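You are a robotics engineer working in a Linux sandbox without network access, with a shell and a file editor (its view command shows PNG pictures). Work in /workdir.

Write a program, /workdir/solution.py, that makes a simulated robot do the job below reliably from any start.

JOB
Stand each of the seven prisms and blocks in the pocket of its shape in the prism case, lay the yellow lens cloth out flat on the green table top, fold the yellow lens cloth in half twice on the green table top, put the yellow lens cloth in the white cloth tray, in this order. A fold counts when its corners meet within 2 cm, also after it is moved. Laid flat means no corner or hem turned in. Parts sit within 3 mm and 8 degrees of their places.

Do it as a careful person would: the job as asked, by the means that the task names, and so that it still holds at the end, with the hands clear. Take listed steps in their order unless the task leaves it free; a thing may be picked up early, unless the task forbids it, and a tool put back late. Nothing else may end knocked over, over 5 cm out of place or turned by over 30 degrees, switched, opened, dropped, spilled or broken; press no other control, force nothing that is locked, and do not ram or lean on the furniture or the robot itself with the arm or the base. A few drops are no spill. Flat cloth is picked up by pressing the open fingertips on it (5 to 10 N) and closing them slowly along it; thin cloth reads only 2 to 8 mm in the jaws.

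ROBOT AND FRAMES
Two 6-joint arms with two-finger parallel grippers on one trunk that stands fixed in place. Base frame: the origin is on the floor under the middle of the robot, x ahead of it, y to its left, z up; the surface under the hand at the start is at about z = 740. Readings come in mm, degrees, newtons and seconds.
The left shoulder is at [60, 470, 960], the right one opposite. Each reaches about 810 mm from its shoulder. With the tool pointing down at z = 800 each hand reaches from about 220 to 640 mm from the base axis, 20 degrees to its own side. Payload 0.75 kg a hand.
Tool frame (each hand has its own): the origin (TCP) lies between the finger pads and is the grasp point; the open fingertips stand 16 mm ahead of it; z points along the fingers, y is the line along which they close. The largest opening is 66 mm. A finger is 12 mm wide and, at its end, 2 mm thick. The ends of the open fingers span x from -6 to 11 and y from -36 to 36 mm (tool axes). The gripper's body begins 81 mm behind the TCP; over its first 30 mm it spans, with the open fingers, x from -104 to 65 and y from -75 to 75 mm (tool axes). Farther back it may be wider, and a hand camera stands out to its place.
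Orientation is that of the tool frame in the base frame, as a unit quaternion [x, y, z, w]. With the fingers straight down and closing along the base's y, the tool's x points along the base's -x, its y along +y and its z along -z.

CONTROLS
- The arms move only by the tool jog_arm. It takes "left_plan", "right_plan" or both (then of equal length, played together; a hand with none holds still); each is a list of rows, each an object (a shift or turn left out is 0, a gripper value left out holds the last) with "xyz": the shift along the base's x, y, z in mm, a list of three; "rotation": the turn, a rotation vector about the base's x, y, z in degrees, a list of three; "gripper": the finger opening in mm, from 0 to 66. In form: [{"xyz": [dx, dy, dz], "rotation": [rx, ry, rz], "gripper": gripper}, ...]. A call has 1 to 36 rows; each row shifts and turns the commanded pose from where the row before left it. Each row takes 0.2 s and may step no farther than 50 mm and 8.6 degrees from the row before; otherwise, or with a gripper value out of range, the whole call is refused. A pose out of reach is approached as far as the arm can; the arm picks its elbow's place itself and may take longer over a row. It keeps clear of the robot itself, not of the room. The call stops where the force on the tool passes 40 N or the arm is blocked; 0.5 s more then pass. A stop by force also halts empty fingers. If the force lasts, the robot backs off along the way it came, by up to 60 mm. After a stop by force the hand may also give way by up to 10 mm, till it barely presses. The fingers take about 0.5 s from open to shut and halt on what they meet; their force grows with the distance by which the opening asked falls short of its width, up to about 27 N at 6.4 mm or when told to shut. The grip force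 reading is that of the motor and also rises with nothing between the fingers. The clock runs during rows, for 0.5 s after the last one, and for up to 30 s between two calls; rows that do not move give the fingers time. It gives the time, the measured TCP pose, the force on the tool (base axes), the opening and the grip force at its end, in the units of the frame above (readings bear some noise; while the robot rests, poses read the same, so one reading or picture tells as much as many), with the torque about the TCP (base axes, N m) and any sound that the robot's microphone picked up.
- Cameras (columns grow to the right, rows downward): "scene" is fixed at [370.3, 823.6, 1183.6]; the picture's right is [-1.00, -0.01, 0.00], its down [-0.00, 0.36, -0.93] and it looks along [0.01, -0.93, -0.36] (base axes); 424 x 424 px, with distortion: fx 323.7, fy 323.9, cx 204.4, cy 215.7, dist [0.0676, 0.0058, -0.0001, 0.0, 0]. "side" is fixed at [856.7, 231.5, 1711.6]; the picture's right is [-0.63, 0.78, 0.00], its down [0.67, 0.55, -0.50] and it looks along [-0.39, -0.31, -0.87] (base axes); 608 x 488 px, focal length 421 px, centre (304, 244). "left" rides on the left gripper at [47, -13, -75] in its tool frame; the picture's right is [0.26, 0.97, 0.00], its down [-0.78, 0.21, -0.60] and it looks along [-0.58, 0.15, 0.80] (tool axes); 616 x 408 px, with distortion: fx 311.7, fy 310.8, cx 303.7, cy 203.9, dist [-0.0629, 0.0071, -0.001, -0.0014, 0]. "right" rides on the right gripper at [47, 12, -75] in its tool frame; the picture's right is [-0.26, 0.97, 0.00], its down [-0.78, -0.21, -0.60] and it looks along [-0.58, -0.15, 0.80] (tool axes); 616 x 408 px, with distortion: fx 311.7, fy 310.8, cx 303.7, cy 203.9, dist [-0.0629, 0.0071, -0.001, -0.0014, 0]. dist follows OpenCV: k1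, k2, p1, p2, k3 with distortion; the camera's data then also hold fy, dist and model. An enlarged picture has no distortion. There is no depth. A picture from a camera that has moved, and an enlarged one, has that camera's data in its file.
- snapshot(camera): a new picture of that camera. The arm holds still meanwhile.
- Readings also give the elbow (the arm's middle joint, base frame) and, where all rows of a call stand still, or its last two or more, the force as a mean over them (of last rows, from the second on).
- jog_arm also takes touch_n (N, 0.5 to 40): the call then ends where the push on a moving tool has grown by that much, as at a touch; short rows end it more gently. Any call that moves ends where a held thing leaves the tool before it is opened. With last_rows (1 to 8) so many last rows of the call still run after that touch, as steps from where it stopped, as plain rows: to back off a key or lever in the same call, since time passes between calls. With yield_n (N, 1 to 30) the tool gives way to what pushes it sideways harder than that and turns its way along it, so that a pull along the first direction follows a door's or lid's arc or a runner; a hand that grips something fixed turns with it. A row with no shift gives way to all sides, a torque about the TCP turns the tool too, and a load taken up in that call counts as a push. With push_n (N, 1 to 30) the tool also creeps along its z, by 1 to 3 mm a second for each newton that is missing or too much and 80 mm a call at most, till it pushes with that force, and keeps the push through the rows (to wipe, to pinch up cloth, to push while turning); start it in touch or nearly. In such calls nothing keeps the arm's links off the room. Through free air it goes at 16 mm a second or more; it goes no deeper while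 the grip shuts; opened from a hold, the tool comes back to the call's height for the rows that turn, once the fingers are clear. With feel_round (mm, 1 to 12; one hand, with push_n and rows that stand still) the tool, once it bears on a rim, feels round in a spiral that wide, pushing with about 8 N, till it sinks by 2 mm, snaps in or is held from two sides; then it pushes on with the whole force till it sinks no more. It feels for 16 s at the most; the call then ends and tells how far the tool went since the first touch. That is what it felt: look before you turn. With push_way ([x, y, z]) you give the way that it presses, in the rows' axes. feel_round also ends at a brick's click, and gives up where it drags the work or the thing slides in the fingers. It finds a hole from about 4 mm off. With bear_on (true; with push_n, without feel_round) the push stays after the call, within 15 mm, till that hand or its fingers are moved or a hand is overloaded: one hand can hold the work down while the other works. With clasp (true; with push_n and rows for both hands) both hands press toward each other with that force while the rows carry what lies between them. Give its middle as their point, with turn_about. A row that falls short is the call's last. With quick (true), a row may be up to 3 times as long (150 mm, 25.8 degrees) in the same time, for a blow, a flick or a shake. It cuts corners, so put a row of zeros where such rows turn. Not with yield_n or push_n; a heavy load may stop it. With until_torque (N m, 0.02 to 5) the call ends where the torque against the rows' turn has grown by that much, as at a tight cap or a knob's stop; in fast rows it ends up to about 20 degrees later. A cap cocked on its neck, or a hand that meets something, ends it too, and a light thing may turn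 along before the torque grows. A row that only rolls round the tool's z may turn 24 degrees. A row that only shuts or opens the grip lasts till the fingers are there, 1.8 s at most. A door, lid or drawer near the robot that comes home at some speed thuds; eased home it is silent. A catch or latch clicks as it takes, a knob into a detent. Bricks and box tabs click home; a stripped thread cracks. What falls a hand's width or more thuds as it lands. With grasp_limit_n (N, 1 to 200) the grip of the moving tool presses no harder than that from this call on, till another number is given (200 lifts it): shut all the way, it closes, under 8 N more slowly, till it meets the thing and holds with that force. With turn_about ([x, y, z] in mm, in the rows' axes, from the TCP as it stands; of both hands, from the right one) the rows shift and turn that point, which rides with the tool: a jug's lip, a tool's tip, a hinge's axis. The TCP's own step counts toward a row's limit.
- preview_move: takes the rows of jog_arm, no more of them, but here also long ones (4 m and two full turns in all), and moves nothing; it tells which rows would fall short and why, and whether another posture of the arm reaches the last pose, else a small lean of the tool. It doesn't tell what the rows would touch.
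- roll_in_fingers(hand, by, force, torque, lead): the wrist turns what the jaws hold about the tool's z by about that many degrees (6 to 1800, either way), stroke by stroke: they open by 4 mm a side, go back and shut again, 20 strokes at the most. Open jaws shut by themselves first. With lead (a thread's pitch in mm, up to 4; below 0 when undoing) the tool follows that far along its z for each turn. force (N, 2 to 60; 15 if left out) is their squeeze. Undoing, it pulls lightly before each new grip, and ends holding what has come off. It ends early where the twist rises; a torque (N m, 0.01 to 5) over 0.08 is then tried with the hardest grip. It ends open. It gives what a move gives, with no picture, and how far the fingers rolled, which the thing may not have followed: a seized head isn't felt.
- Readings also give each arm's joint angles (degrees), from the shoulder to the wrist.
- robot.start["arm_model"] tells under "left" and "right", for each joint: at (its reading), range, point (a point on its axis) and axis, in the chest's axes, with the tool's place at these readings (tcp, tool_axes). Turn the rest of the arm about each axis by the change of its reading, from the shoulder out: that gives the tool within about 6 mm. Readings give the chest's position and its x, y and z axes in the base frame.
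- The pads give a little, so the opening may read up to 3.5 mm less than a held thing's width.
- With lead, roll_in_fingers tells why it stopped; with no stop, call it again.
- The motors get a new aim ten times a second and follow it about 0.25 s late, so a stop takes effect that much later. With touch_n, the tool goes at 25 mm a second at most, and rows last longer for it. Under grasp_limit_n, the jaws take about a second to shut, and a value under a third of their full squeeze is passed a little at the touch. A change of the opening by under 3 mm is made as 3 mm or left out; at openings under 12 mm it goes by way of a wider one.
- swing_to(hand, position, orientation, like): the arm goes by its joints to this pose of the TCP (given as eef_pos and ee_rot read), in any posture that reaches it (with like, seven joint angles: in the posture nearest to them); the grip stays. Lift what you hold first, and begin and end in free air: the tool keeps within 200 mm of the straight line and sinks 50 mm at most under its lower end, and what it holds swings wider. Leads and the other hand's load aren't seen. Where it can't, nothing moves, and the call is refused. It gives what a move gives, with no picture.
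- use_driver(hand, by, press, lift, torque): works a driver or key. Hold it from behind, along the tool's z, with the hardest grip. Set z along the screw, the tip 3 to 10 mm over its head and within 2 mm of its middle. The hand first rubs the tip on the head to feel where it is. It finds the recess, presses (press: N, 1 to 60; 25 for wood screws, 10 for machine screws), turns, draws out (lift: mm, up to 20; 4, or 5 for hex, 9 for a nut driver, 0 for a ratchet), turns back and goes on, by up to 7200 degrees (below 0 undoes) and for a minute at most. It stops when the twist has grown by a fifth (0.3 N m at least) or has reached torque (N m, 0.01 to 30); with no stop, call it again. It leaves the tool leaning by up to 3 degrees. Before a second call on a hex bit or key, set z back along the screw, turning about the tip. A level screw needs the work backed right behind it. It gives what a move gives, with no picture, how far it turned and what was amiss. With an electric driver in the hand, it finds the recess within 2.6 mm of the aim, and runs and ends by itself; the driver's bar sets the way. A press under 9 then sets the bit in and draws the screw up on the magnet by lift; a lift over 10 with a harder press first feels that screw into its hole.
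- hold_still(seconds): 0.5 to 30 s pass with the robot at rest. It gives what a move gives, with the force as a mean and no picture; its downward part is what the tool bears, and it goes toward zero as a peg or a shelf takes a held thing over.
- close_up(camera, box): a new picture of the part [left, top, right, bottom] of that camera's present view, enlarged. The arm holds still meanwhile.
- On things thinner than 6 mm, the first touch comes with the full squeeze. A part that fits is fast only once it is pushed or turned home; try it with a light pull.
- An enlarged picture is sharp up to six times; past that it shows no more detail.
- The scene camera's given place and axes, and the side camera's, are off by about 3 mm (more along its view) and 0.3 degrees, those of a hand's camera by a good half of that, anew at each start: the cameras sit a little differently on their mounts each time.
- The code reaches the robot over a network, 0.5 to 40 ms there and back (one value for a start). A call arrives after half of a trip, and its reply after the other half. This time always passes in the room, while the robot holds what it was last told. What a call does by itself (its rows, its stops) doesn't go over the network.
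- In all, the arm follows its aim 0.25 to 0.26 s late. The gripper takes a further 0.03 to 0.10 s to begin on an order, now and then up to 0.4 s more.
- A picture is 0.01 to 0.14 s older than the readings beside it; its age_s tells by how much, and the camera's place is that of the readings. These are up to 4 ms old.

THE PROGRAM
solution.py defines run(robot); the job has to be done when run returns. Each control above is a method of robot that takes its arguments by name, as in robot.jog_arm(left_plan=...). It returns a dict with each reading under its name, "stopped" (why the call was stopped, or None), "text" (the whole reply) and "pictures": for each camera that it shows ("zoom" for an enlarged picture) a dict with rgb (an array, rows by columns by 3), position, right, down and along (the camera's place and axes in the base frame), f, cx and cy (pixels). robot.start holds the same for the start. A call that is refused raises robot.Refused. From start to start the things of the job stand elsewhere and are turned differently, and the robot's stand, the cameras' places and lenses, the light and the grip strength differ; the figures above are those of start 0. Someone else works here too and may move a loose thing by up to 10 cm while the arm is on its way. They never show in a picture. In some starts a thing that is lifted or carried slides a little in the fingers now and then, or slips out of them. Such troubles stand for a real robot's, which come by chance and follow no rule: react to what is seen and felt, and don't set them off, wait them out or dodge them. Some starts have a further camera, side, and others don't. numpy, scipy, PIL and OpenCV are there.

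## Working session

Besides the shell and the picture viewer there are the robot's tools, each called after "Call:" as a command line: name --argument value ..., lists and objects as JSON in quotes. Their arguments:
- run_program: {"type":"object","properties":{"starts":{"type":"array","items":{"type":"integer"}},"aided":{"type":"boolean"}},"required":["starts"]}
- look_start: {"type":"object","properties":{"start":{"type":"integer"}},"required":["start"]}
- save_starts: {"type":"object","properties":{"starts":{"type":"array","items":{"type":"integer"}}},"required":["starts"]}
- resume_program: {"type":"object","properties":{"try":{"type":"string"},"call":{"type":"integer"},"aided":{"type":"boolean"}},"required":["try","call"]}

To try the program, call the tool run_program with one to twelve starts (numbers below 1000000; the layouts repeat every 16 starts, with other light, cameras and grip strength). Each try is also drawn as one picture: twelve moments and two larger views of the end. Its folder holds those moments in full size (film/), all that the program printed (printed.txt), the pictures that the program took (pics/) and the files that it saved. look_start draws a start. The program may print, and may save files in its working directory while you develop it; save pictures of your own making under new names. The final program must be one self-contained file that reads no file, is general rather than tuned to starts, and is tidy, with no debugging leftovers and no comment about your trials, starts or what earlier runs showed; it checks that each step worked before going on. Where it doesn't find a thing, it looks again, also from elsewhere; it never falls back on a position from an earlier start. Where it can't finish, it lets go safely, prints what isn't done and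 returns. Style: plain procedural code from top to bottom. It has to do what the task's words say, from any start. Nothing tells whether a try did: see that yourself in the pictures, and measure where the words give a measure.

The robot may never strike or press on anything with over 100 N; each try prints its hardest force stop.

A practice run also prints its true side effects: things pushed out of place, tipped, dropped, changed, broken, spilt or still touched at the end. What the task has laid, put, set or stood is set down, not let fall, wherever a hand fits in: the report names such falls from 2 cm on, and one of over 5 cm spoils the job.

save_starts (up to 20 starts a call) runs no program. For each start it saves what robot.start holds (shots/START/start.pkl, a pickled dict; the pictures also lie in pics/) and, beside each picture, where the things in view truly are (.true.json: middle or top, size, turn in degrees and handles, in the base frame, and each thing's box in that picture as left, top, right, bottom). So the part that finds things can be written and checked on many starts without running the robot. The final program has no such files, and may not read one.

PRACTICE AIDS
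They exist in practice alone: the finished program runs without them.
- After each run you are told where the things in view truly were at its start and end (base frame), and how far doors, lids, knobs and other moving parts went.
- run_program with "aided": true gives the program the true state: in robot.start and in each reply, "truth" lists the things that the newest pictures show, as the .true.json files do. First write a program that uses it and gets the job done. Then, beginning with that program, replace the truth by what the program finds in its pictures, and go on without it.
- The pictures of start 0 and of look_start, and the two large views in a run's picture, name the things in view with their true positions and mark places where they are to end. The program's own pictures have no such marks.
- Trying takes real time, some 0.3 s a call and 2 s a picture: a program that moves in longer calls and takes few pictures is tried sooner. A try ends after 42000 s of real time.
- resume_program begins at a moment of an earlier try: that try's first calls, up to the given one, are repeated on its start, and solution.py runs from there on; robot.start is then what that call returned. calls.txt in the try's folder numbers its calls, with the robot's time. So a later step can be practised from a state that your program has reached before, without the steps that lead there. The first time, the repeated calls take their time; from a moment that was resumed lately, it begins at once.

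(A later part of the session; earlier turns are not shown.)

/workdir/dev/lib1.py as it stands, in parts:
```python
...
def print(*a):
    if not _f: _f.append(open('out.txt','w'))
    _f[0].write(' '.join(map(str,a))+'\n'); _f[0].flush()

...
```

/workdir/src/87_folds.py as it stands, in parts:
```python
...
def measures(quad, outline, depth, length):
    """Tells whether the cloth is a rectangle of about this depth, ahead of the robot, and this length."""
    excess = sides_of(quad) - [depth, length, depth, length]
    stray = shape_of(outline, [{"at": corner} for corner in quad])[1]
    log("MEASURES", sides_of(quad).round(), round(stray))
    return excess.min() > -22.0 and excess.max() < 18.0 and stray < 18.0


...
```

View /workdir/v/a.png

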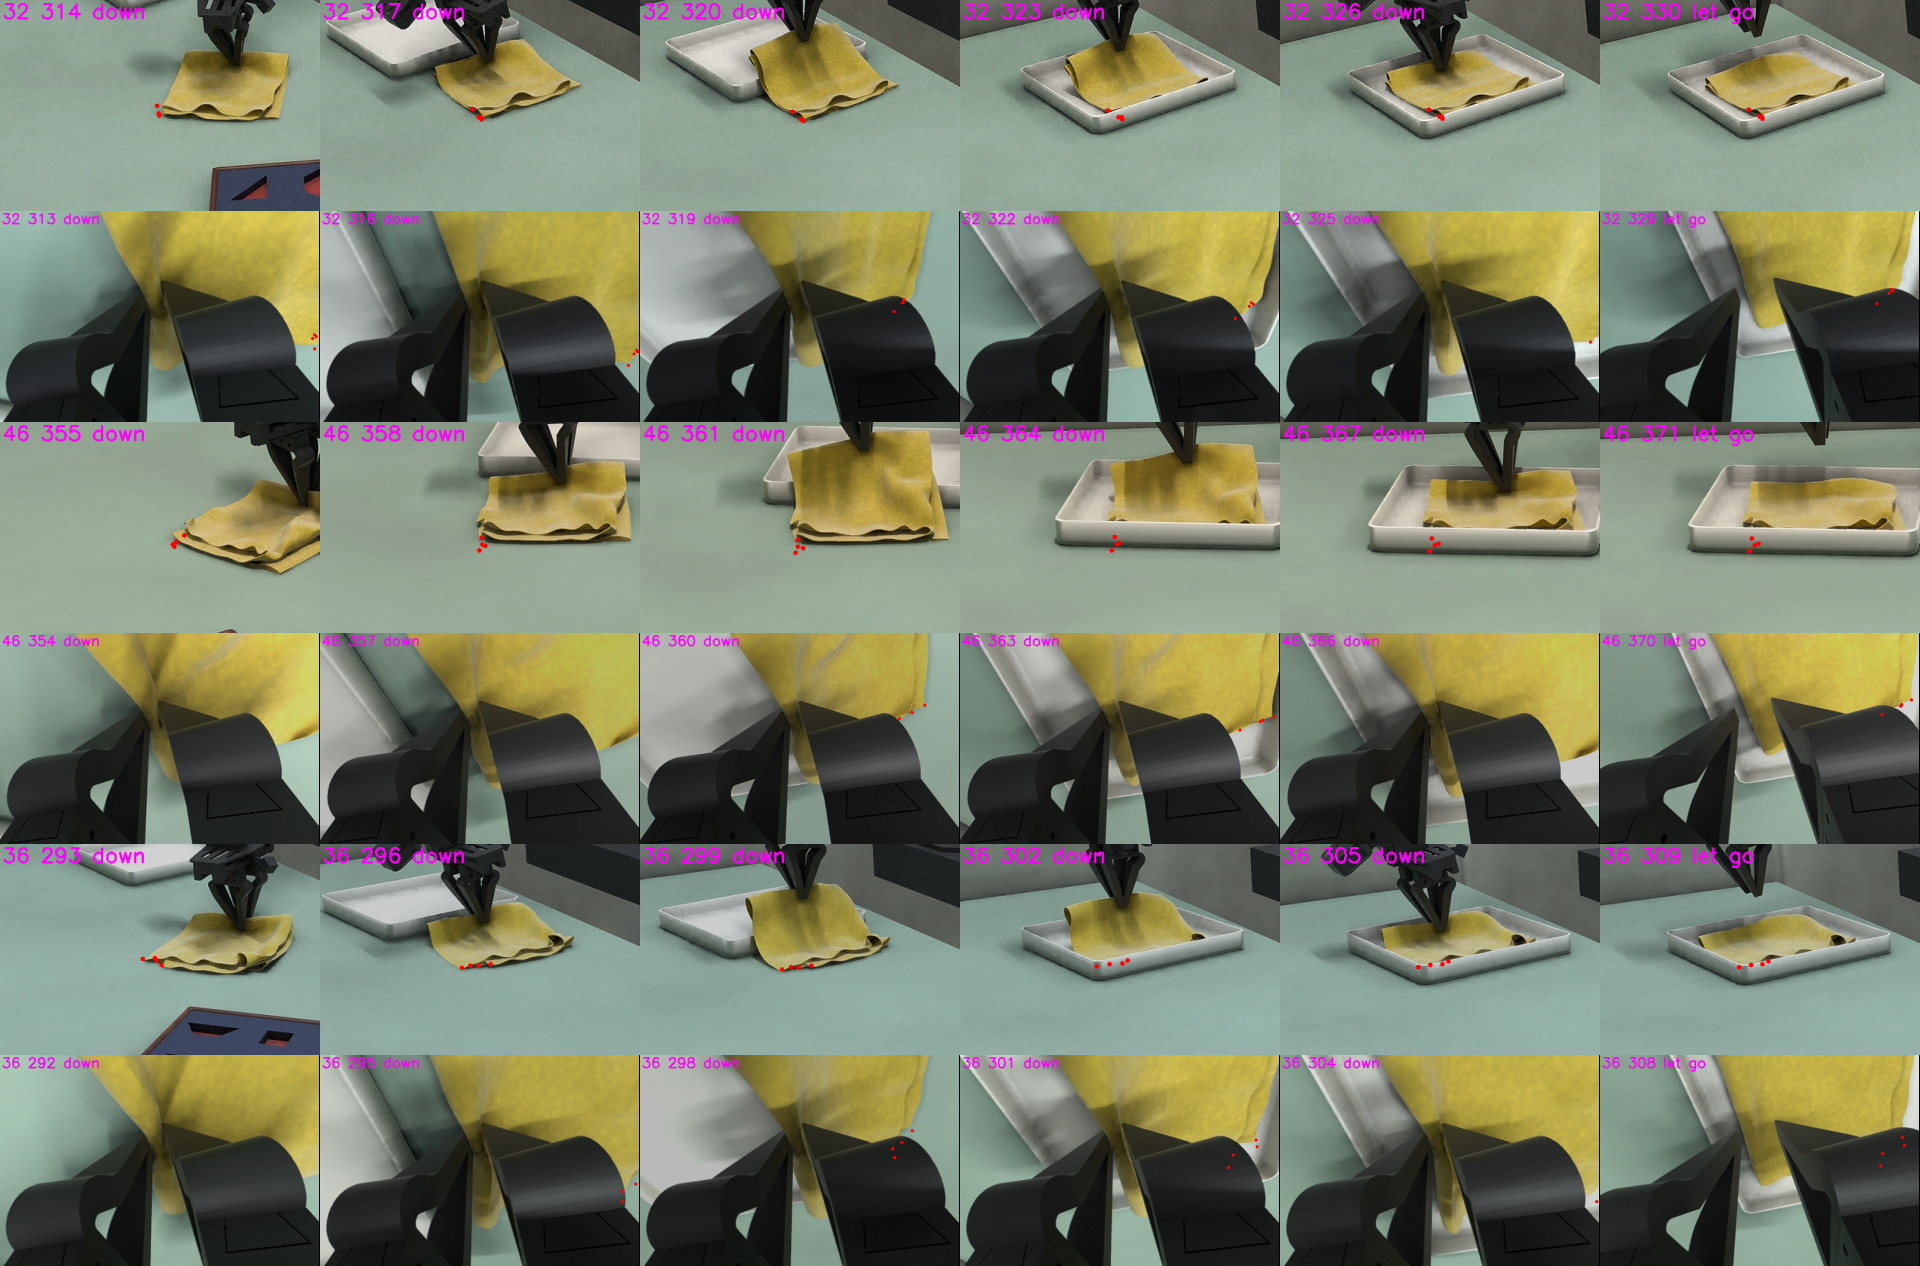

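```bash
cd /workdir && for r in runs/104*; do echo "== ${r#runs/}"; grep -E "REL step|  tread| fold |PINCH" $r/out.txt | tail -8 | sed -E "s/^\[([0-9]+) [0-9]+s\] +/\1 /; s/'//g" | cut -c1-130; done | head -110; for r in runs/103* runs/104*; do echo "${r#runs/} $(sed -n '/CHECKPOINT brought1/,$p' $r/out.txt | grep -E 'MEASURES|verdict' | sed -E 's/^\[[^]]*\] +//; s/MEASURES//; s/verdict//; s/\. */ /g; s/True true//' | tr '\n' ' ' | tr -s ' ' | cut -c1-200)"; done
```

```text
== 104_start32
247 fold {l: (-133, 40, (15, 40), 35), r: (137, 30, (30, 30), 17)}
255 PINCH l double 13 off 0 lean 40 ang 90 r 555 k3 d141 z17 open 2.10 touch [34. -5.] pin [40. -8.]
255 PINCH r double 13 off 0 lean 30 ang 90 r 332 k0 d7 z6 open 2.10 touch [35.  4.] pin [38.  5.]
274 tread {right: (47, 0)}
279 REL step  |r 0:+2 -19 z2 1:+2 -14 z-1 2:+6 -13 z0 3:-4 -17 z0
282 REL step  |r 0:-14 -15 z12 1:-13 -14 z-1 2:-9 -14 z0 3:-15 -12 z7
285 REL step  |r 0:-38 -16 z13 1:-38 -18 z-1 2:-36 -16 z0 3:-37 -14 z1
311 PINCH r spine 10 off 0 lean 0 ang 180 r 475 k3 d151 z1 open 10.20 touch [33. -0.] pin [39.  2.]
== 104_start33
232 fold {l: (-134, 40, (30, 40), 20), r: (136, 15, (30, 15), 9)}
239 PINCH l double 13 off 0 lean 40 ang 90 r 509 k2 d133 z0 open 2.00 touch [35. -4.] pin [42. -7.]
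239 PINCH r double 13 off 0 lean 15 ang 90 r 393 k1 d2 z1 open 2.30 touch [34.  4.] pin [33.  3.]
258 tread {right: (45, 15)}
264 REL step  |r 0:+3 -3 z0 1:+13 -1 z11 2:+18 -3 z16 3:+3 -6 z-1
267 REL step  |r 0:+5 -3 z0 1:+3 -6 z0 2:+3 -2 z1 3:+5 -8 z-1
270 REL step  |r 0:-23 -3 z0 1:-24 -5 z7 2:-24 -1 z17 3:-24 -7 z-1
295 PINCH r spine 10 off 0 lean 15 ang 180 r 525 k1 d144 z10 open 2.30 touch [34. -0.] pin [35.  5.]
== 104_start34
236 fold {l: (-133, 15, (15, 30), 8), r: (137, 40, (30, 40), 27)}
244 PINCH l double 14 off 0 lean 15 ang 90 r 521 k3 d126 z1 open 2.20 touch [36. -3.] pin [36. -4.]
244 PINCH r double 14 off 0 lean 40 ang 90 r 383 k2 d5 z0 open 2.20 touch [36.  4.] pin [42.  5.]
263 tread {right: (44, 15)}
269 REL step  |r 0:-14 -14 z11 1:-11 -20 z0 2:+20 -24 z7 3:+8 -17 z19
272 REL step  |r 0:-16 -10 z3 1:-12 -21 z0 2:+16 -24 z9 3:+0 -17 z16
275 REL step  |r 0:-30 -13 z6 1:-29 -22 z0 2:-6 -24 z9 3:-18 -19 z17
300 PINCH r spine 10 off 0 lean -15 ang 180 r 527 k2 d131 z11 open 3.30 touch [31.  4.] pin [31.  5.]
== 104_start35
245 fold {l: (-137, 40, (30, 40), 26), r: (133, 15, (30, 15), 6)}
253 PINCH l double 13 off 0 lean 40 ang 90 r 498 k3 d139 z9 open 2.30 touch [36. -5.] pin [41. -5.]
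253 PINCH r double 13 off 0 lean 15 ang 90 r 397 k0 d1 z0 open 2.20 touch [33.  3.] pin [32.  5.]
271 tread {right: (45, 15)}
277 REL step  |r 0:+6 -23 z7 1:-2 -24 z0 2:-1 -24 z0 3:-1 -21 z1
280 REL step  |r 0:-12 -25 z24 1:-19 -24 z0 2:-21 -27 z0 3:-18 -21 z1
283 REL step  |r 0:-36 -27 z24 1:-44 -25 z0 2:-45 -27 z0 3:-43 -21 z0
309 PINCH r spine 10 off 0 lean 0 ang 180 r 515 k3 d159 z0 open 10.10 touch [33.  1.] pin [36.  8.]
== 104_start36
225 fold {l: (-133, 30, (30, 30), 10), r: (154, 15, (30, 15), 14)}
233 PINCH l double 13 off 0 lean 30 ang 90 r 518 k3 d119 z0 open 2.60 touch [34. -3.] pin [40. -7.]
233 PINCH r double 13 off 15 lean 15 ang 90 r 380 k2 d2 z3 open 1.90 touch [33.  8.] pin [40.  7.]
252 tread {right: (50, 15)}
258 REL step  |r 0:-1 -16 z1 1:-3 -27 z1 2:-8 -26 z2 3:-2 -44 z1
261 REL step  |r 0:-5 -16 z-1 1:-9 -26 z0 2:-20 -23 z0 3:-10 -46 z0
264 REL step  |r 0:-12 -19 z0 1:-12 -28 z0 2:-30 -22 z0 3:-12 -47 z0
290 PINCH r spine 10 off 0 lean 0 ang 180 r 551 k0 d146 z0 open 9.90 touch [31. -1.] pin [29.  4.]
== 104_start37
372 fold {l: (-133, 15, (30, 30), 8), r: (137, 40, (30, 40), 28)}
380 PINCH l double 14 off 0 lean 15 ang 90 r 519 k3 d128 z9 open 1.90 touch [35. -1.] pin [37. -2.]
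380 PINCH r double 14 off 0 lean 40 ang 90 r 392 k3 d5 z9 open 2.30 touch [33.  5.] pin [41.  5.]
399 tread {right: (47, 15)}
405 REL step  |r 0:-3 -10 z3 1:-8 -16 z-1 2:-7 -15 z0 3:-7 -17 z1
408 REL step  |r 0:-7 -10 z5 1:-15 -16 z-1 2:-15 -14 z0 3:-14 -16 z1
411 REL step  |r 0:-35 -9 z5 1:-42 -16 z-1 2:-42 -15 z0 3:-41 -17 z1
437 PINCH r spine 10 off 0 lean 15 ang 180 r 526 k0 d152 z8 open 3.10 touch [30. -4.] pin [29. -3.]
== 104_start38
217 PINCH l double 13 off 0 lean 15 ang 90 r 493 k1 d129 z0 open 2.10 touch [34. -2.] pin [36. -5.]
217 PINCH r double 13 off 0 lean 40 ang 90 r 401 k2 d1 z0 open 1.80 touch [33.  4.] pin [38.  7.]
224 tread {right: (137, 0)}
242 fold {l: (-131, 15, (30, 30), 2), r: (139, 40, (30, 40), 24)}
250 PINCH l double 14 off 0 lean 15 ang 90 r 512 k1 d124 z0 open 2.40 touch [36. -2.] pin [37. -5.]
250 PINCH r double 14 off 0 lean 40 ang 90 r 405 k1 d6 z0 open 1.20 touch [36.  5.] pin [41.  8.]
258 PINCH r double 17 off 0 lean 40 ang 90 r 424 k2 d3 z0 open 2.10 touch [42.  5.] pin [47.  7.]
265 tread {right: (139, 0)}
== 104_start39
278 PINCH l corner 9 off -15 lean 30 ang 117 r 646 k3 d4 z0 open 1.70 touch [26.  2.] pin [15. 11.]
278 PINCH r corner 9 off 15 lean 15 ang 83 r 512 k0 d2 z13 open 1.70 touch [24. -2.] pin [17. -9.]
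295 PINCH l corner 9 off 0 lean 0 ang 169 r 512 k2 d39 z0 open 2.20 touch [27. -2.] pin [28. -9.]
295 PINCH r corner 9 off 45 lean 0 ang 103 r 365 k1 d16 z1 open 6.70 touch [20. 11.] pin [16. 12.]
312 PINCH l corner 9 off -30 lean 15 ang 97 r 462 k2 d7 z3 open 1.70 touch [24. -6.] pin [24. -4.]
312 PINCH r corner 9 off -30 lean 30 ang 165 r 677 k3 d41 z0 open 2.00 touch [ 20. -14.] pin [ 11. -17.]
332 PINCH l corner 9 off -15 lean 30 ang 92 r 667 k2 d22 z0 open 2.20 touch [26.  2.] pin [20. 10.]
332 PINCH r corner 9 off -45 lean 15 ang 103 r 516 k1 d24 z1 open 3.60 touch [ 22. -10.] pin [18. -2.]
== 104_start40
245 fold {l: (-135, 15, (30, 30), 3), r: (135, 40, (30, 40), 25)}
253 PINCH l double 13 off 0 lean 15 ang 90 r 498 k2 d138 z11 open 2.00 touch [33. -2.] pin [40. -6.]
253 PINCH r double 13 off 0 lean 40 ang 90 r 399 k2 d3 z11 open 2.20 touch [35.  4.] pin [36.  4.]
272 tread {right: (47, 15)}
277 REL step  |r 0:+3 -14 z-1 1:+23 -19 z9 2:+0 -28 z0 3:+5 -10 z1
280 REL step  |r 0:-5 -15 z-1 1:-2 -16 z19 2:-13 -25 z9 3:-1 -11 z7
283 REL step  |r 0:-32 -16 z-1 1:-26 -19 z21 2:-37 -25 z16 3:-27 -12 z10
309 PINCH r spine 10 off 0 lean 15 ang 180 r 528 k3 d145 z10 open 9.50 touch [32. -2.] pin [35.  3.]
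== 104_start41
342 fold {l: (-133, 15, (30, 30), 4), r: (137, 40, (30, 40), 26)}
350 PINCH l double 13 off 0 lean 15 ang 90 r 503 k1 d144 z7 open 2.00 touch [33. -3.] pin [32. -6.]
350 PINCH r double 13 off 0 lean 40 ang 90 r 383 k1 d3 z7 open 2.10 touch [36.  2.] pin [39.  3.]
369 tread {right: (47, 15)}
375 REL step  |r 0:+1 -17 z1 1:+9 -23 z8 2:+19 -21 z14 3:+0 -20 z0
378 REL step  |r 0:-19 -21 z2 1:-17 -24 z2 2:+1 -29 z20 3:-20 -21 z0
381 REL step  |r 0:-44 -22 z3 1:-42 -24 z10 2:-26 -29 z19 3:-45 -24 z0
405 PINCH r spine 10 off 0 lean -15 ang 180 r 528 k2 d143 z20 open 2.80 touch [33.  5.] pin [38.  8.]
== 104_start46
288 fold {l: (-134, 15, (30, 30), 7), r: (136, 40, (30, 40), 26)}
296 PINCH l double 13 off 0 lean 15 ang 90 r 503 k2 d139 z1 open 2.00 touch [33. -3.] pin [40. -5.]
296 PINCH r double 13 off 0 lean 40 ang 90 r 391 k2 d5 z1 open 2.20 touch [34.  4.] pin [39.  4.]
315 tread {right: (46, 15)}
320 REL step  |r 0:-1 -2 z-1 1:+3 -3 z0 2:+3 -13 z6 3:+10 -4 z4
323 REL step  |r 0:-5 -1 z-1 1:-4 -2 z0 2:-6 -13 z6 3:-6 -1 z5
326 REL step  |r 0:-31 -2 z-1 1:-30 -2 z0 2:-31 -14 z4 3:-31 -2 z7
352 PINCH r spine 10 off 0 lean 15 ang 180 r 528 k1 d148 z4 open 9.20 touch [33. -2.] pin [33.  1.]
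== 104_start47
288 fold {l: (-133, 40, (15, 40), 35), r: (137, 15, (30, 15), 15)}
296 PINCH l double 13 off 0 lean 40 ang 90 r 557 k2 d136 z4 open 1.90 touch [36. -5.] pin [39. -9.]
296 PINCH r double 13 off 0 lean 15 ang 90 r 336 k2 d1 z4 open 2.20 touch [33.  3.] pin [33.  1.]
315 tread {right: (48, 0)}
321 REL step  |r 0:+0 -20 z0 1:+11 -25 z1 2:-1 -37 z1 3:+4 -18 z5
324 REL step  |r 0:-16 -21 z-1 1:-16 -24 z1 2:-26 -38 z1 3:-8 -12 z15
327 REL step  |r 0:-44 -23 z-1 1:-41 -26 z0 2:-51 -38 z0 3:-39 -19 z13
352 PINCH r spine 10 off 0 lean 0 ang 180 r 480 k3 d153 z12 open 8.90 touch [33.  1.] pin [39.  3.]
103_start32  [142 294 141 289 ] 3 56 [288 142 292 142 ] 4 290 [147 147 145 144 ] 3 110 [147 148 145 144 ] 3 110 [151 149 147 145 ] 4 110 [152 149 148 145 ] 4 112 [149 149 145 147 ] 5 114 [147 147 144 154 ] 9 114 
103_start33  [145 294 143 286 ] 5 11 [294 138 291 142 ] 7 286 [144 149 141 148 ] 5 21 [145 149 142 148 ] 4 21 [146 150 145 147 ] 8 21 [144 148 146 153 ] 8 18 [144 149 146 154 ] 9 22 [144 148 146 156 ] 8 24 [143 1
103_start34 
103_start35  [140 292 145 294 ] 4 11 [292 144 300 141 ] 9 292 [147 146 152 150 ] 7 29 [146 147 153 149 ] 8 29 [147 146 151 156 ] 9 32 [146 146 150 164 ] 7 False true 38 [146 146 153 168 ] 10 False true 43 [146 14
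103_start36  [142 296 143 294 ] 6 21 [290 144 293 144 ] 5 290 [144 148 141 149 ] 11 15 [144 150 141 147 ] 9 15 [141 151 155 145 ] 6 24 [142 148 146 150 ] 9 21 [141 148 146 155 ] 12 27 [143 147 144 163 ] 16 34 [14
103_start37  [144 295 141 299 ] 5 15 [292 142 293 143 ] 3 293 [145 148 149 140 ] 6 29 [146 148 148 142 ] 5 29 [146 149 149 145 ] 7 24 [146 148 148 151 ] 13 22 [145 149 151 152 ] 11 27 [144 148 146 165 ] 14 False 
103_start38 
103_start39  [143 295 138 287 ] 5 15 [289 139 295 150 ] 6 293 [145 152 142 149 ] 4 21 [144 151 142 149 ] 4 21 [146 150 141 160 ] 7 27 [147 151 141 164 ] 7 False true 31 [148 152 140 162 ] 8 29 [149 152 142 165 ] 
103_start40  [137 299 134 287 ] 5 11 [290 135 291 139 ] 5 289 [140 150 145 142 ] 6 20 [139 150 145 141 ] 6 20 [141 151 146 142 ] 6 15 [142 150 147 145 ] 10 21 [141 151 148 146 ] 12 21 [141 153 152 147 ] 14 29 [13
103_start41  [157 287 132 284 ] 6 25 [281 137 294 160 ] 7 292 [141 158 144 155 ] 4 45 [142 157 145 155 ] 3 45 [145 161 146 149 ] 7 30 [147 160 145 156 ] 7 32 [147 160 146 157 ] 8 34 [146 159 145 157 ] 6 38 [150 1
103_start46  [141 298 141 287 ] 3 20 [295 142 291 142 ] 2 292 [147 152 140 143 ] 3 17 [147 152 140 143 ] 3 17 [148 153 137 147 ] 7 19 [147 152 140 149 ] 6 21 [146 148 140 161 ] 14 23 [146 149 143 159 ] 14 26 [147
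103_start47  [143 297 142 294 ] 4 22 [288 143 298 141 ] 7 296 [147 149 150 143 ] 8 18 [148 149 150 143 ] 8 18 [145 149 152 155 ] 16 28 [149 147 147 158 ] 14 25 [148 150 145 144 ] 5 17 [146 148 149 147 ] 7 16 [145
104_start32  [141 292 145 295 ] 6 13 [292 142 295 144 ] 5 292 [140 152 140 146 ] 8 11 [140 153 139 147 ] 9 11 [151 141 144 144 ] 6 21 
104_start33  [144 293 143 291 ] 5 8 [291 140 288 138 ] 4 285 [143 145 142 154 ] 6 19 [142 146 141 153 ] 5 19 [149 124 144 150 ] 7 18 
104_start34  [142 298 142 291 ] 4 16 [292 146 294 141 ] 8 296 [296 143 283 148 ] 8 279 [146 149 151 142 ] 8 28 [146 148 152 143 ] 9 28 [145 136 141 157 ] 8 33 
104_start35  [146 296 145 290 ] 5 9 [290 146 299 143 ] 4 295 [142 150 146 148 ] 3 15 [143 149 146 146 ] 3 15 [148 144 146 146 ] 4 13 
104_start36  [135 296 149 283 ] 11 20 [285 152 294 136 ] 7 296 [138 149 147 159 ] 9 30 [137 149 150 160 ] 12 30 [166 143 143 145 ] 15 False true 35 
104_start37  [144 293 143 300 ] 6 10 [287 144 297 143 ] 5 288 [291 142 293 145 ] 7 283 [128 147 145 149 ] 8 12 [128 147 145 149 ] 8 12 [152 126 150 139 ] 8 13 
104_start38  [138 294 143 290 ] 5 18 [283 145 289 139 ] 8 288 [291 141 287 142 ] 10 285 [291 128 276 148 ] 18 False true 284 
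104_start39 
104_start40  [144 289 141 298 ] 3 10 [284 143 295 143 ] 4 292 [141 145 150 146 ] 10 20 [141 147 152 145 ] 10 20 [144 140 145 151 ] 8 26 
104_start41  [144 298 145 286 ] 3 10 [293 141 291 143 ] 4 289 [146 150 148 152 ] 8 24 [144 151 147 149 ] 8 24 [153 137 146 149 ] 8 28 
104_start46  [143 299 142 291 ] 3 13 [295 141 294 142 ] 6 292 [141 150 142 150 ] 10 13 [142 150 142 150 ] 9 13 [150 144 144 150 ] 8 25 
104_start47  [140 299 143 291 ] 6 24 [290 142 296 142 ] 6 295 [144 151 152 146 ] 8 26 [144 151 151 146 ] 9 26 [148 142 145 153 ] 8 25 
```

```bash
cd /workdir && cat > dev/climb.py <<'E'
import sys,glob,re
rows=[]
for pre in sys.argv[1:]:
  for r in sorted(glob.glob('/workdir/runs/%s*'%pre)):
    try: t=open(r+'/out.txt').read()
    except Exception: continue
    P={}; cur={}
    for l in t.split('\n'):
        m=re.search(r'PINCH (.) (\w+) \d+ off (\S+) lean (\S+) ang \S+ r (\d+) k(\d) d(\d+) z(\S+) open (\S+) touch \[ *(\S+) +(\S+)\]',l)
        if m: P[m[1]]=m.groups()
        m=re.search(r'REL (landed|let go|trod) +(.*)',l)
        if m:
            for part in m[2].split('|')[1:]:
                h=part[0]; c={a:(int(x),int(y),int(z)) for a,x,y,z in re.findall(r'(\d):(\S+) (\S+) z(\S+)',part)}
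                if h not in P or P[h][1]!='corner' or P[h][5] not in c or len(c)!=2: continue
                up=c.pop(P[h][5]); lo=list(c.values())[0]
                cur.setdefault(h,[]).append('%+3d%+3d z%2d'%(up[0]-lo[0],up[1]-lo[1],up[2]))
                if m[1]=='trod': p=P[h]; rows.append((int(p[5])%2,float(p[9]),'%s %s k%s z0=%2s off%3s lean%3s bite %3s %3s open %s | '%(r[-11:].replace('_start','/'),h,p[5],p[7],p[2],p[3],p[9],p[10],p[8])+' | '.join(cur.pop(h))))
for r in sorted(rows): print(r[2])
E
python3 dev/climb.py 101 102 103 104 | cut -c1-130
```

```text
103/47 l k0 z0= 6 off-15 lean 15 bite 23. -6. open 1.50 | +35-16 z16 | +22-19 z 6 |  +3 +2 z 1
102/33 l k0 z0= 0 off  0 lean 15 bite 24. -3. open 1.70 | +23 -1 z15 |  +8 +3 z23 |  -8 +9 z 0
102/40 r k2 z0= 0 off 15 lean 15 bite 25.  7. open 1.80 | +30 -4 z 9 | +15-21 z17 |  -2-23 z12
103/37 l k0 z0= 0 off-15 lean 15 bite 25. -7. open 1.70 | +25 +0 z 6 |  +2 +1 z 2 |  +3 +3 z 2
103/40 r k0 z0= 0 off 15 lean 15 bite 25.  6. open 1.50 | +25 +1 z26 |  +2 +1 z10 |  +1 +4 z 7
103/41 r k2 z0= 5 off 15 lean  0 bite 25.  3. open 1.60 | +22 -4 z17 | +13 -5 z 4 |  +4 -1 z 2
104/36 l k0 z0= 4 off  0 lean 15 bite 25. -3. open 1.60 | +21 +0 z14 |  +7 +8 z17 |  -2+15 z 1
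104/38 r k2 z0= 6 off 15 lean 15 bite 25.  7. open 1.50 | +27 -5 z 7 |  +2-14 z 0 | -10-15 z 0
102/34 l k0 z0= 0 off-15 lean 15 bite 26. -7. open 1.50 | +26 +6 z 3 | +32+15 z10 |  -1 -1 z10
102/35 r k2 z0= 0 off 15 lean 15 bite 26.  5. open 1.80 | +25-11 z 8 | -10-30 z11 | -23-25 z 6
102/38 r k0 z0= 3 off 15 lean 15 bite 26.  6. open 1.50 | +21 +3 z26 | -17-11 z 0 | -24-15 z 0
102/39 r k0 z0= 6 off  0 lean 30 bite 26.  5. open 1.70 | +23-18 z14 |  +2-19 z 7 |  -5-15 z 2
103/32 l k2 z0= 2 off-15 lean 15 bite 26. -7. open 1.80 | +42 -4 z 3 | +17 +2 z 1 | +13 +0 z 3
103/33 r k2 z0= 0 off  0 lean 15 bite 26.  3. open 1.70 | +31 -3 z 5 | +17 +0 z16 |  +0 -1 z 6
103/35 r k0 z0= 8 off  0 lean 15 bite 26.  4. open 1.80 | +20 +7 z24 | +10 +6 z 7 | +10 +4 z 5
103/36 r k0 z0= 6 off  0 lean 15 bite 26.  2. open 1.60 | +21 -9 z19 |  +7 -4 z 3 |  +6 +5 z 6
104/41 l k0 z0= 0 off-15 lean 15 bite 26. -6. open 1.50 | +20 +4 z 6 | +11 +5 z 6 |  +2 +8 z 6
104/46 r k2 z0= 7 off  0 lean 15 bite 26.  3. open 1.60 | +18 -4 z19 |  +3 +1 z 2 |  -1 +0 z 2
104/47 r k2 z0= 9 off  0 lean 30 bite 26.  5. open 1.50 | +22 -2 z19 |  +8 -1 z 4 |  +3 +1 z 4
102/37 l k0 z0= 0 off-15 lean 15 bite 27. -8. open 1.50 | +25 +4 z 5 |  +7 +8 z 8 |  -2 +7 z 7
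102/47 l k0 z0= 0 off  0 lean 30 bite 27. -4. open 1.90 | +28-10 z 9 |  -7 +9 z14 | -13+16 z10
103/39 r k2 z0= 7 off  0 lean 15 bite 27.  3. open 1.70 | +24+12 z24 |  +1 +3 z 5 |  +4 -1 z 3
103/46 r k0 z0= 4 off  0 lean 15 bite 27.  2. open 1.60 | +21-19 z15 | +12-11 z16 |  +3 -6 z 6
104/35 l k2 z0= 2 off  0 lean 15 bite 27. -3. open 1.60 | +27 -6 z13 |  +7 -3 z 5 |  +1 +0 z 1
104/37 l k2 z0= 0 off  0 lean 15 bite 27. -3. open 1.90 | +25 +4 z 7 |  +6 +2 z 4 |  +0 +0 z 3
104/34 l k0 z0= 0 off  0 lean 30 bite 28. -6. open 2.00 | +26+11 z 3 | +16 +3 z16 |  -4+11 z11
104/33 l k0 z0= 0 off  0 lean 15 bite 32. -3. open 1.70 | +25 +2 z15 |  +7 +3 z12 |  +2 +4 z 7
101/35 l k0 z0= 0 off  0 lean 15 bite 33. -2. open 2.00 |  +5+25 z 0 | -14+20 z 0
101/35 l k2 z0= 0 off  0 lean 30 bite 33.  7. open 2.00 |  -2 -4 z 0 |  +2 -6 z 0
102/41 l k0 z0= 5 off  0 lean 15 bite 33. -3. open 1.60 | +31 +2 z10 | +16 +4 z17 |  +1 +5 z12
104/40 r k2 z0= 0 off  0 lean 15 bite 33.  3. open 1.80 | +27 +1 z17 |  +5 +0 z12 |  +1 +0 z10
101/35 l k2 z0= 0 off  0 lean 30 bite 34.  6. open 2.10 |  -7 +1 z 0 |  -2 -4 z 0
104/32 l k2 z0=10 off  0 lean 30 bite 34. -4. open 1.80 | +32 +6 z 9 | +10 +3 z 7 |  +9 +4 z 7
101/35 l k0 z0= 0 off  0 lean 15 bite 40. -3. open 2.20 | +22+34 z 0 |  +1+31 z 0
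101/35 l k0 z0= 1 off  0 lean 15 bite 40. -3. open 2.00 |  -5+19 z 0 | -12+21 z 0
101/35 l k0 z0= 0 off  0 lean 15 bite 43. -2. open 1.80 | +10+25 z 0 | -10+23 z 0
102/39 l k3 z0= 6 off-15 lean 15 bite 24. -6. open 1.70 | +17 +0 z21 |  +2 +1 z 1 |  -1 +3 z 0
103/40 l k3 z0= 1 off  0 lean 15 bite 24. -3. open 1.80 | +25 +3 z 4 | +23 -2 z 9 |  +8 -3 z 9
102/34 r k1 z0= 0 off  0 lean  0 bite 25. -1. open 1.80 | +27 -1 z 7 | +25 +1 z14 |  +1 +0 z11
102/38 l k3 z0= 0 off-14 lean 15 bite 25. -7. open 1.80 | +31 +6 z 7 | +10+14 z18 |  -9+15 z 9
102/41 r k1 z0= 0 off  0 lean 15 bite 25.  3. open 1.80 | +25 -5 z 2 | +36 +0 z12 |  +5 -3 z14
104/40 l k3 z0= 0 off-15 lean 15 bite 25. -7. open 1.80 | +29 +2 z 6 | +17 -1 z10 |  +3 +2 z 8
104/46 l k1 z0= 0 off-15 lean 15 bite 25. -7. open 1.80 | +29 +2 z 7 | +24 -1 z10 | +10 +0 z11
102/37 r k1 z0= 3 off  0 lean 15 bite 26.  3. open 2.10 | +32 -2 z13 | +22 -1 z11 |  +5 -2 z16
103/32 r k3 z0= 1 off  0 lean 30 bite 26.  4. open 1.80 | +31 -7 z11 | +44+26 z15 | +47+29 z11
103/33 l k3 z0= 0 off  0 lean 15 bite 26. -1. open 1.70 | +33 +2 z 7 | +25 +0 z 9 |  +5 -2 z 9
103/39 l k1 z0= 8 off-15 lean 15 bite 26. -9. open 1.70 | +32-18 z22 | +17-11 z 1 | +12 -7 z 1
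103/41 l k1 z0= 0 off  0 lean 15 bite 26. -3. open 1.60 | +38-12 z 2 | +31-17 z 8 | +18-16 z 8
103/46 l k3 z0= 0 off-15 lean 15 bite 26. -8. open 1.80 | +42-12 z 6 | +28 -7 z14 | +18 +5 z11
103/47 r k3 z0= 0 off  0 lean 30 bite 26.  4. open 1.90 | +51+14 z 3 | +40 +1 z12 | +15 -9 z13
104/32 r k3 z0= 0 off  0 lean 30 bite 26.  4. open 1.80 | +28-11 z 5 | +29 -9 z11 |  +6 -6 z17
104/33 r k1 z0= 8 off 15 lean 15 bite 26.  7. open 1.70 | +23 -5 z16 | +14 -4 z 3 |  +2 -4 z 1
104/34 r k3 z0= 8 off  0 lean 15 bite 26.  1. open 1.80 | +16 -3 z19 |  +2 -5 z 0 |  -2 -5 z 0
104/35 r k3 z0= 0 off  0 lean 15 bite 26.  3. open 1.70 | +29 -4 z 9 | +20 -3 z 9 |  +2 -3 z 9
104/36 r k3 z0= 5 off  0 lean 15 bite 26.  3. open 1.60 | +31 +7 z19 | +21+13 z 1 | +11+16 z 1
104/38 l k3 z0= 5 off-14 lean 15 bite 26. -7. open 1.80 | +25 +5 z14 | +22 +1 z19 |  +2 +3 z 9
102/33 r k3 z0= 1 off  0 lean 15 bite 27.  3. open 1.70 | +25 -1 z14 |  +9 +3 z 3 |  +3 +4 z 4
102/35 l k1 z0= 0 off  0 lean 15 bite 27. -2. open 1.60 | +30 -5 z 4 | +14+11 z10 |  +1+14 z 7
102/40 l k1 z0= 1 off  0 lean 15 bite 27. -1. open 1.80 | +26 +3 z12 | +11 +3 z 9 |  -3 -3 z 3
102/47 r k1 z0= 8 off  0 lean  0 bite 27. -1. open 1.90 | +22 -5 z16 |  +9 -7 z 9 |  -1 -5 z 8
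103/35 l k3 z0= 9 off  0 lean 15 bite 27. -3. open 2.00 | +25 -7 z12 | +14 -9 z 9 |  +1 -9 z 7
103/36 l k1 z0= 0 off-15 lean 15 bite 27. -8. open 1.90 | +36 -6 z 4 | +39-10 z14 | +12-10 z16
103/37 r k1 z0= 0 off  0 lean 15 bite 27.  2. open 1.90 | +38 +9 z11 | +23 +6 z10 | +12 +5 z 9
104/37 r k3 z0= 0 off  0 lean 15 bite 27.  3. open 1.90 | +39 +9 z10 | +25 +7 z15 |  +6 +2 z 8
104/41 r k1 z0= 0 off  0 lean 15 bite 27.  4. open 1.60 | +27 +0 z 8 | +21 -2 z10 |  +6 -3 z 7
104/47 l k1 z0= 0 off  0 lean 15 bite 27. -3. open 1.50 | +32 -5 z 4 | +31-10 z10 | +21 -8 z12
```

```bash
cd /workdir && python3 dev/fm.py 8 245 $(for s in 32 34 36 37 38 41 46 47; do echo "104_start$s:brought1:packet:lr:look,landed"; done); grep -h "  seen" runs/104*/out.txt | sed -E 's/array//g' | cut -c1-100
```

```text
[191 366s]   seen {'l': (([ 5., -9.]), 1), 'r': (([2., 1.]), 1)}
[262 468s]   seen {'l': (([ 1., -5.]), 1), 'r': (([ 8., 11.]), 1)}
[181 334s]   seen {'l': (([-11.,  -1.]), 1), 'r': (([18., -1.]), 1)}
[246 420s]   seen {'l': (([-8., -6.]), 1), 'r': (([-4.,  2.]), 1)}
[146 282s]   seen {'l': (([-6.,  4.]), 1), 'r': (([-0.,  6.]), 1)}
[251 444s]   seen {'l': (([  7., -11.]), 1), 'r': (([2., 9.]), 1)}
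[194 374s]   seen {'l': (([ 2., -5.]), 1), 'r': (([-0., -5.]), 1)}
[260 457s]   seen {'l': (([-4., -2.]), 1), 'r': (([-5., -1.]), 1)}
[167 304s]   seen {'l': (([-1., -9.]), 1), 'r': (([15.,  1.]), 1)}
[240 396s]   seen {'l': (([12., -8.]), 1), 'r': (([-6.,  0.]), 1)}
[288 536s]   seen {'l': (([ 1., -2.]), 1), 'r': (([1., 4.]), 1)}
[387 674s]   seen {'l': (([-3., -2.]), 1), 'r': (([-3.,  2.]), 1)}
[158 299s]   seen {'l': (([-3., -7.]), 1), 'r': (([-10., -12.]), 1)}
[194 361s]   seen {'l': (([12., -7.]), 1), 'r': (([-16.,  -7.]), 1)}
[260 444s]   seen {'l': (([-2., -1.]), 1), 'r': (([-6.,  0.]), 1)}
[291 545s]   seen {'l': (([-5., -2.]), 1), 'r': (([-1., -4.]), 1)}
[357 627s]   seen {'l': (([-7., -1.]), 1), 'r': (([-6.,  4.]), 1)}
[237 441s]   seen {'l': (([ 5., -5.]), 1), 'r': (([0., 4.]), 1)}
[303 523s]   seen {'l': (([-3.,  2.]), 1), 'r': (([7., 3.]), 1)}
[231 432s]   seen {'l': (([ 0., -6.]), 1), 'r': (([-2.,  2.]), 1)}
[303 532s]   seen {'l': (([ 4., -7.]), 1), 'r': (([-2., -4.]), 1)}
```

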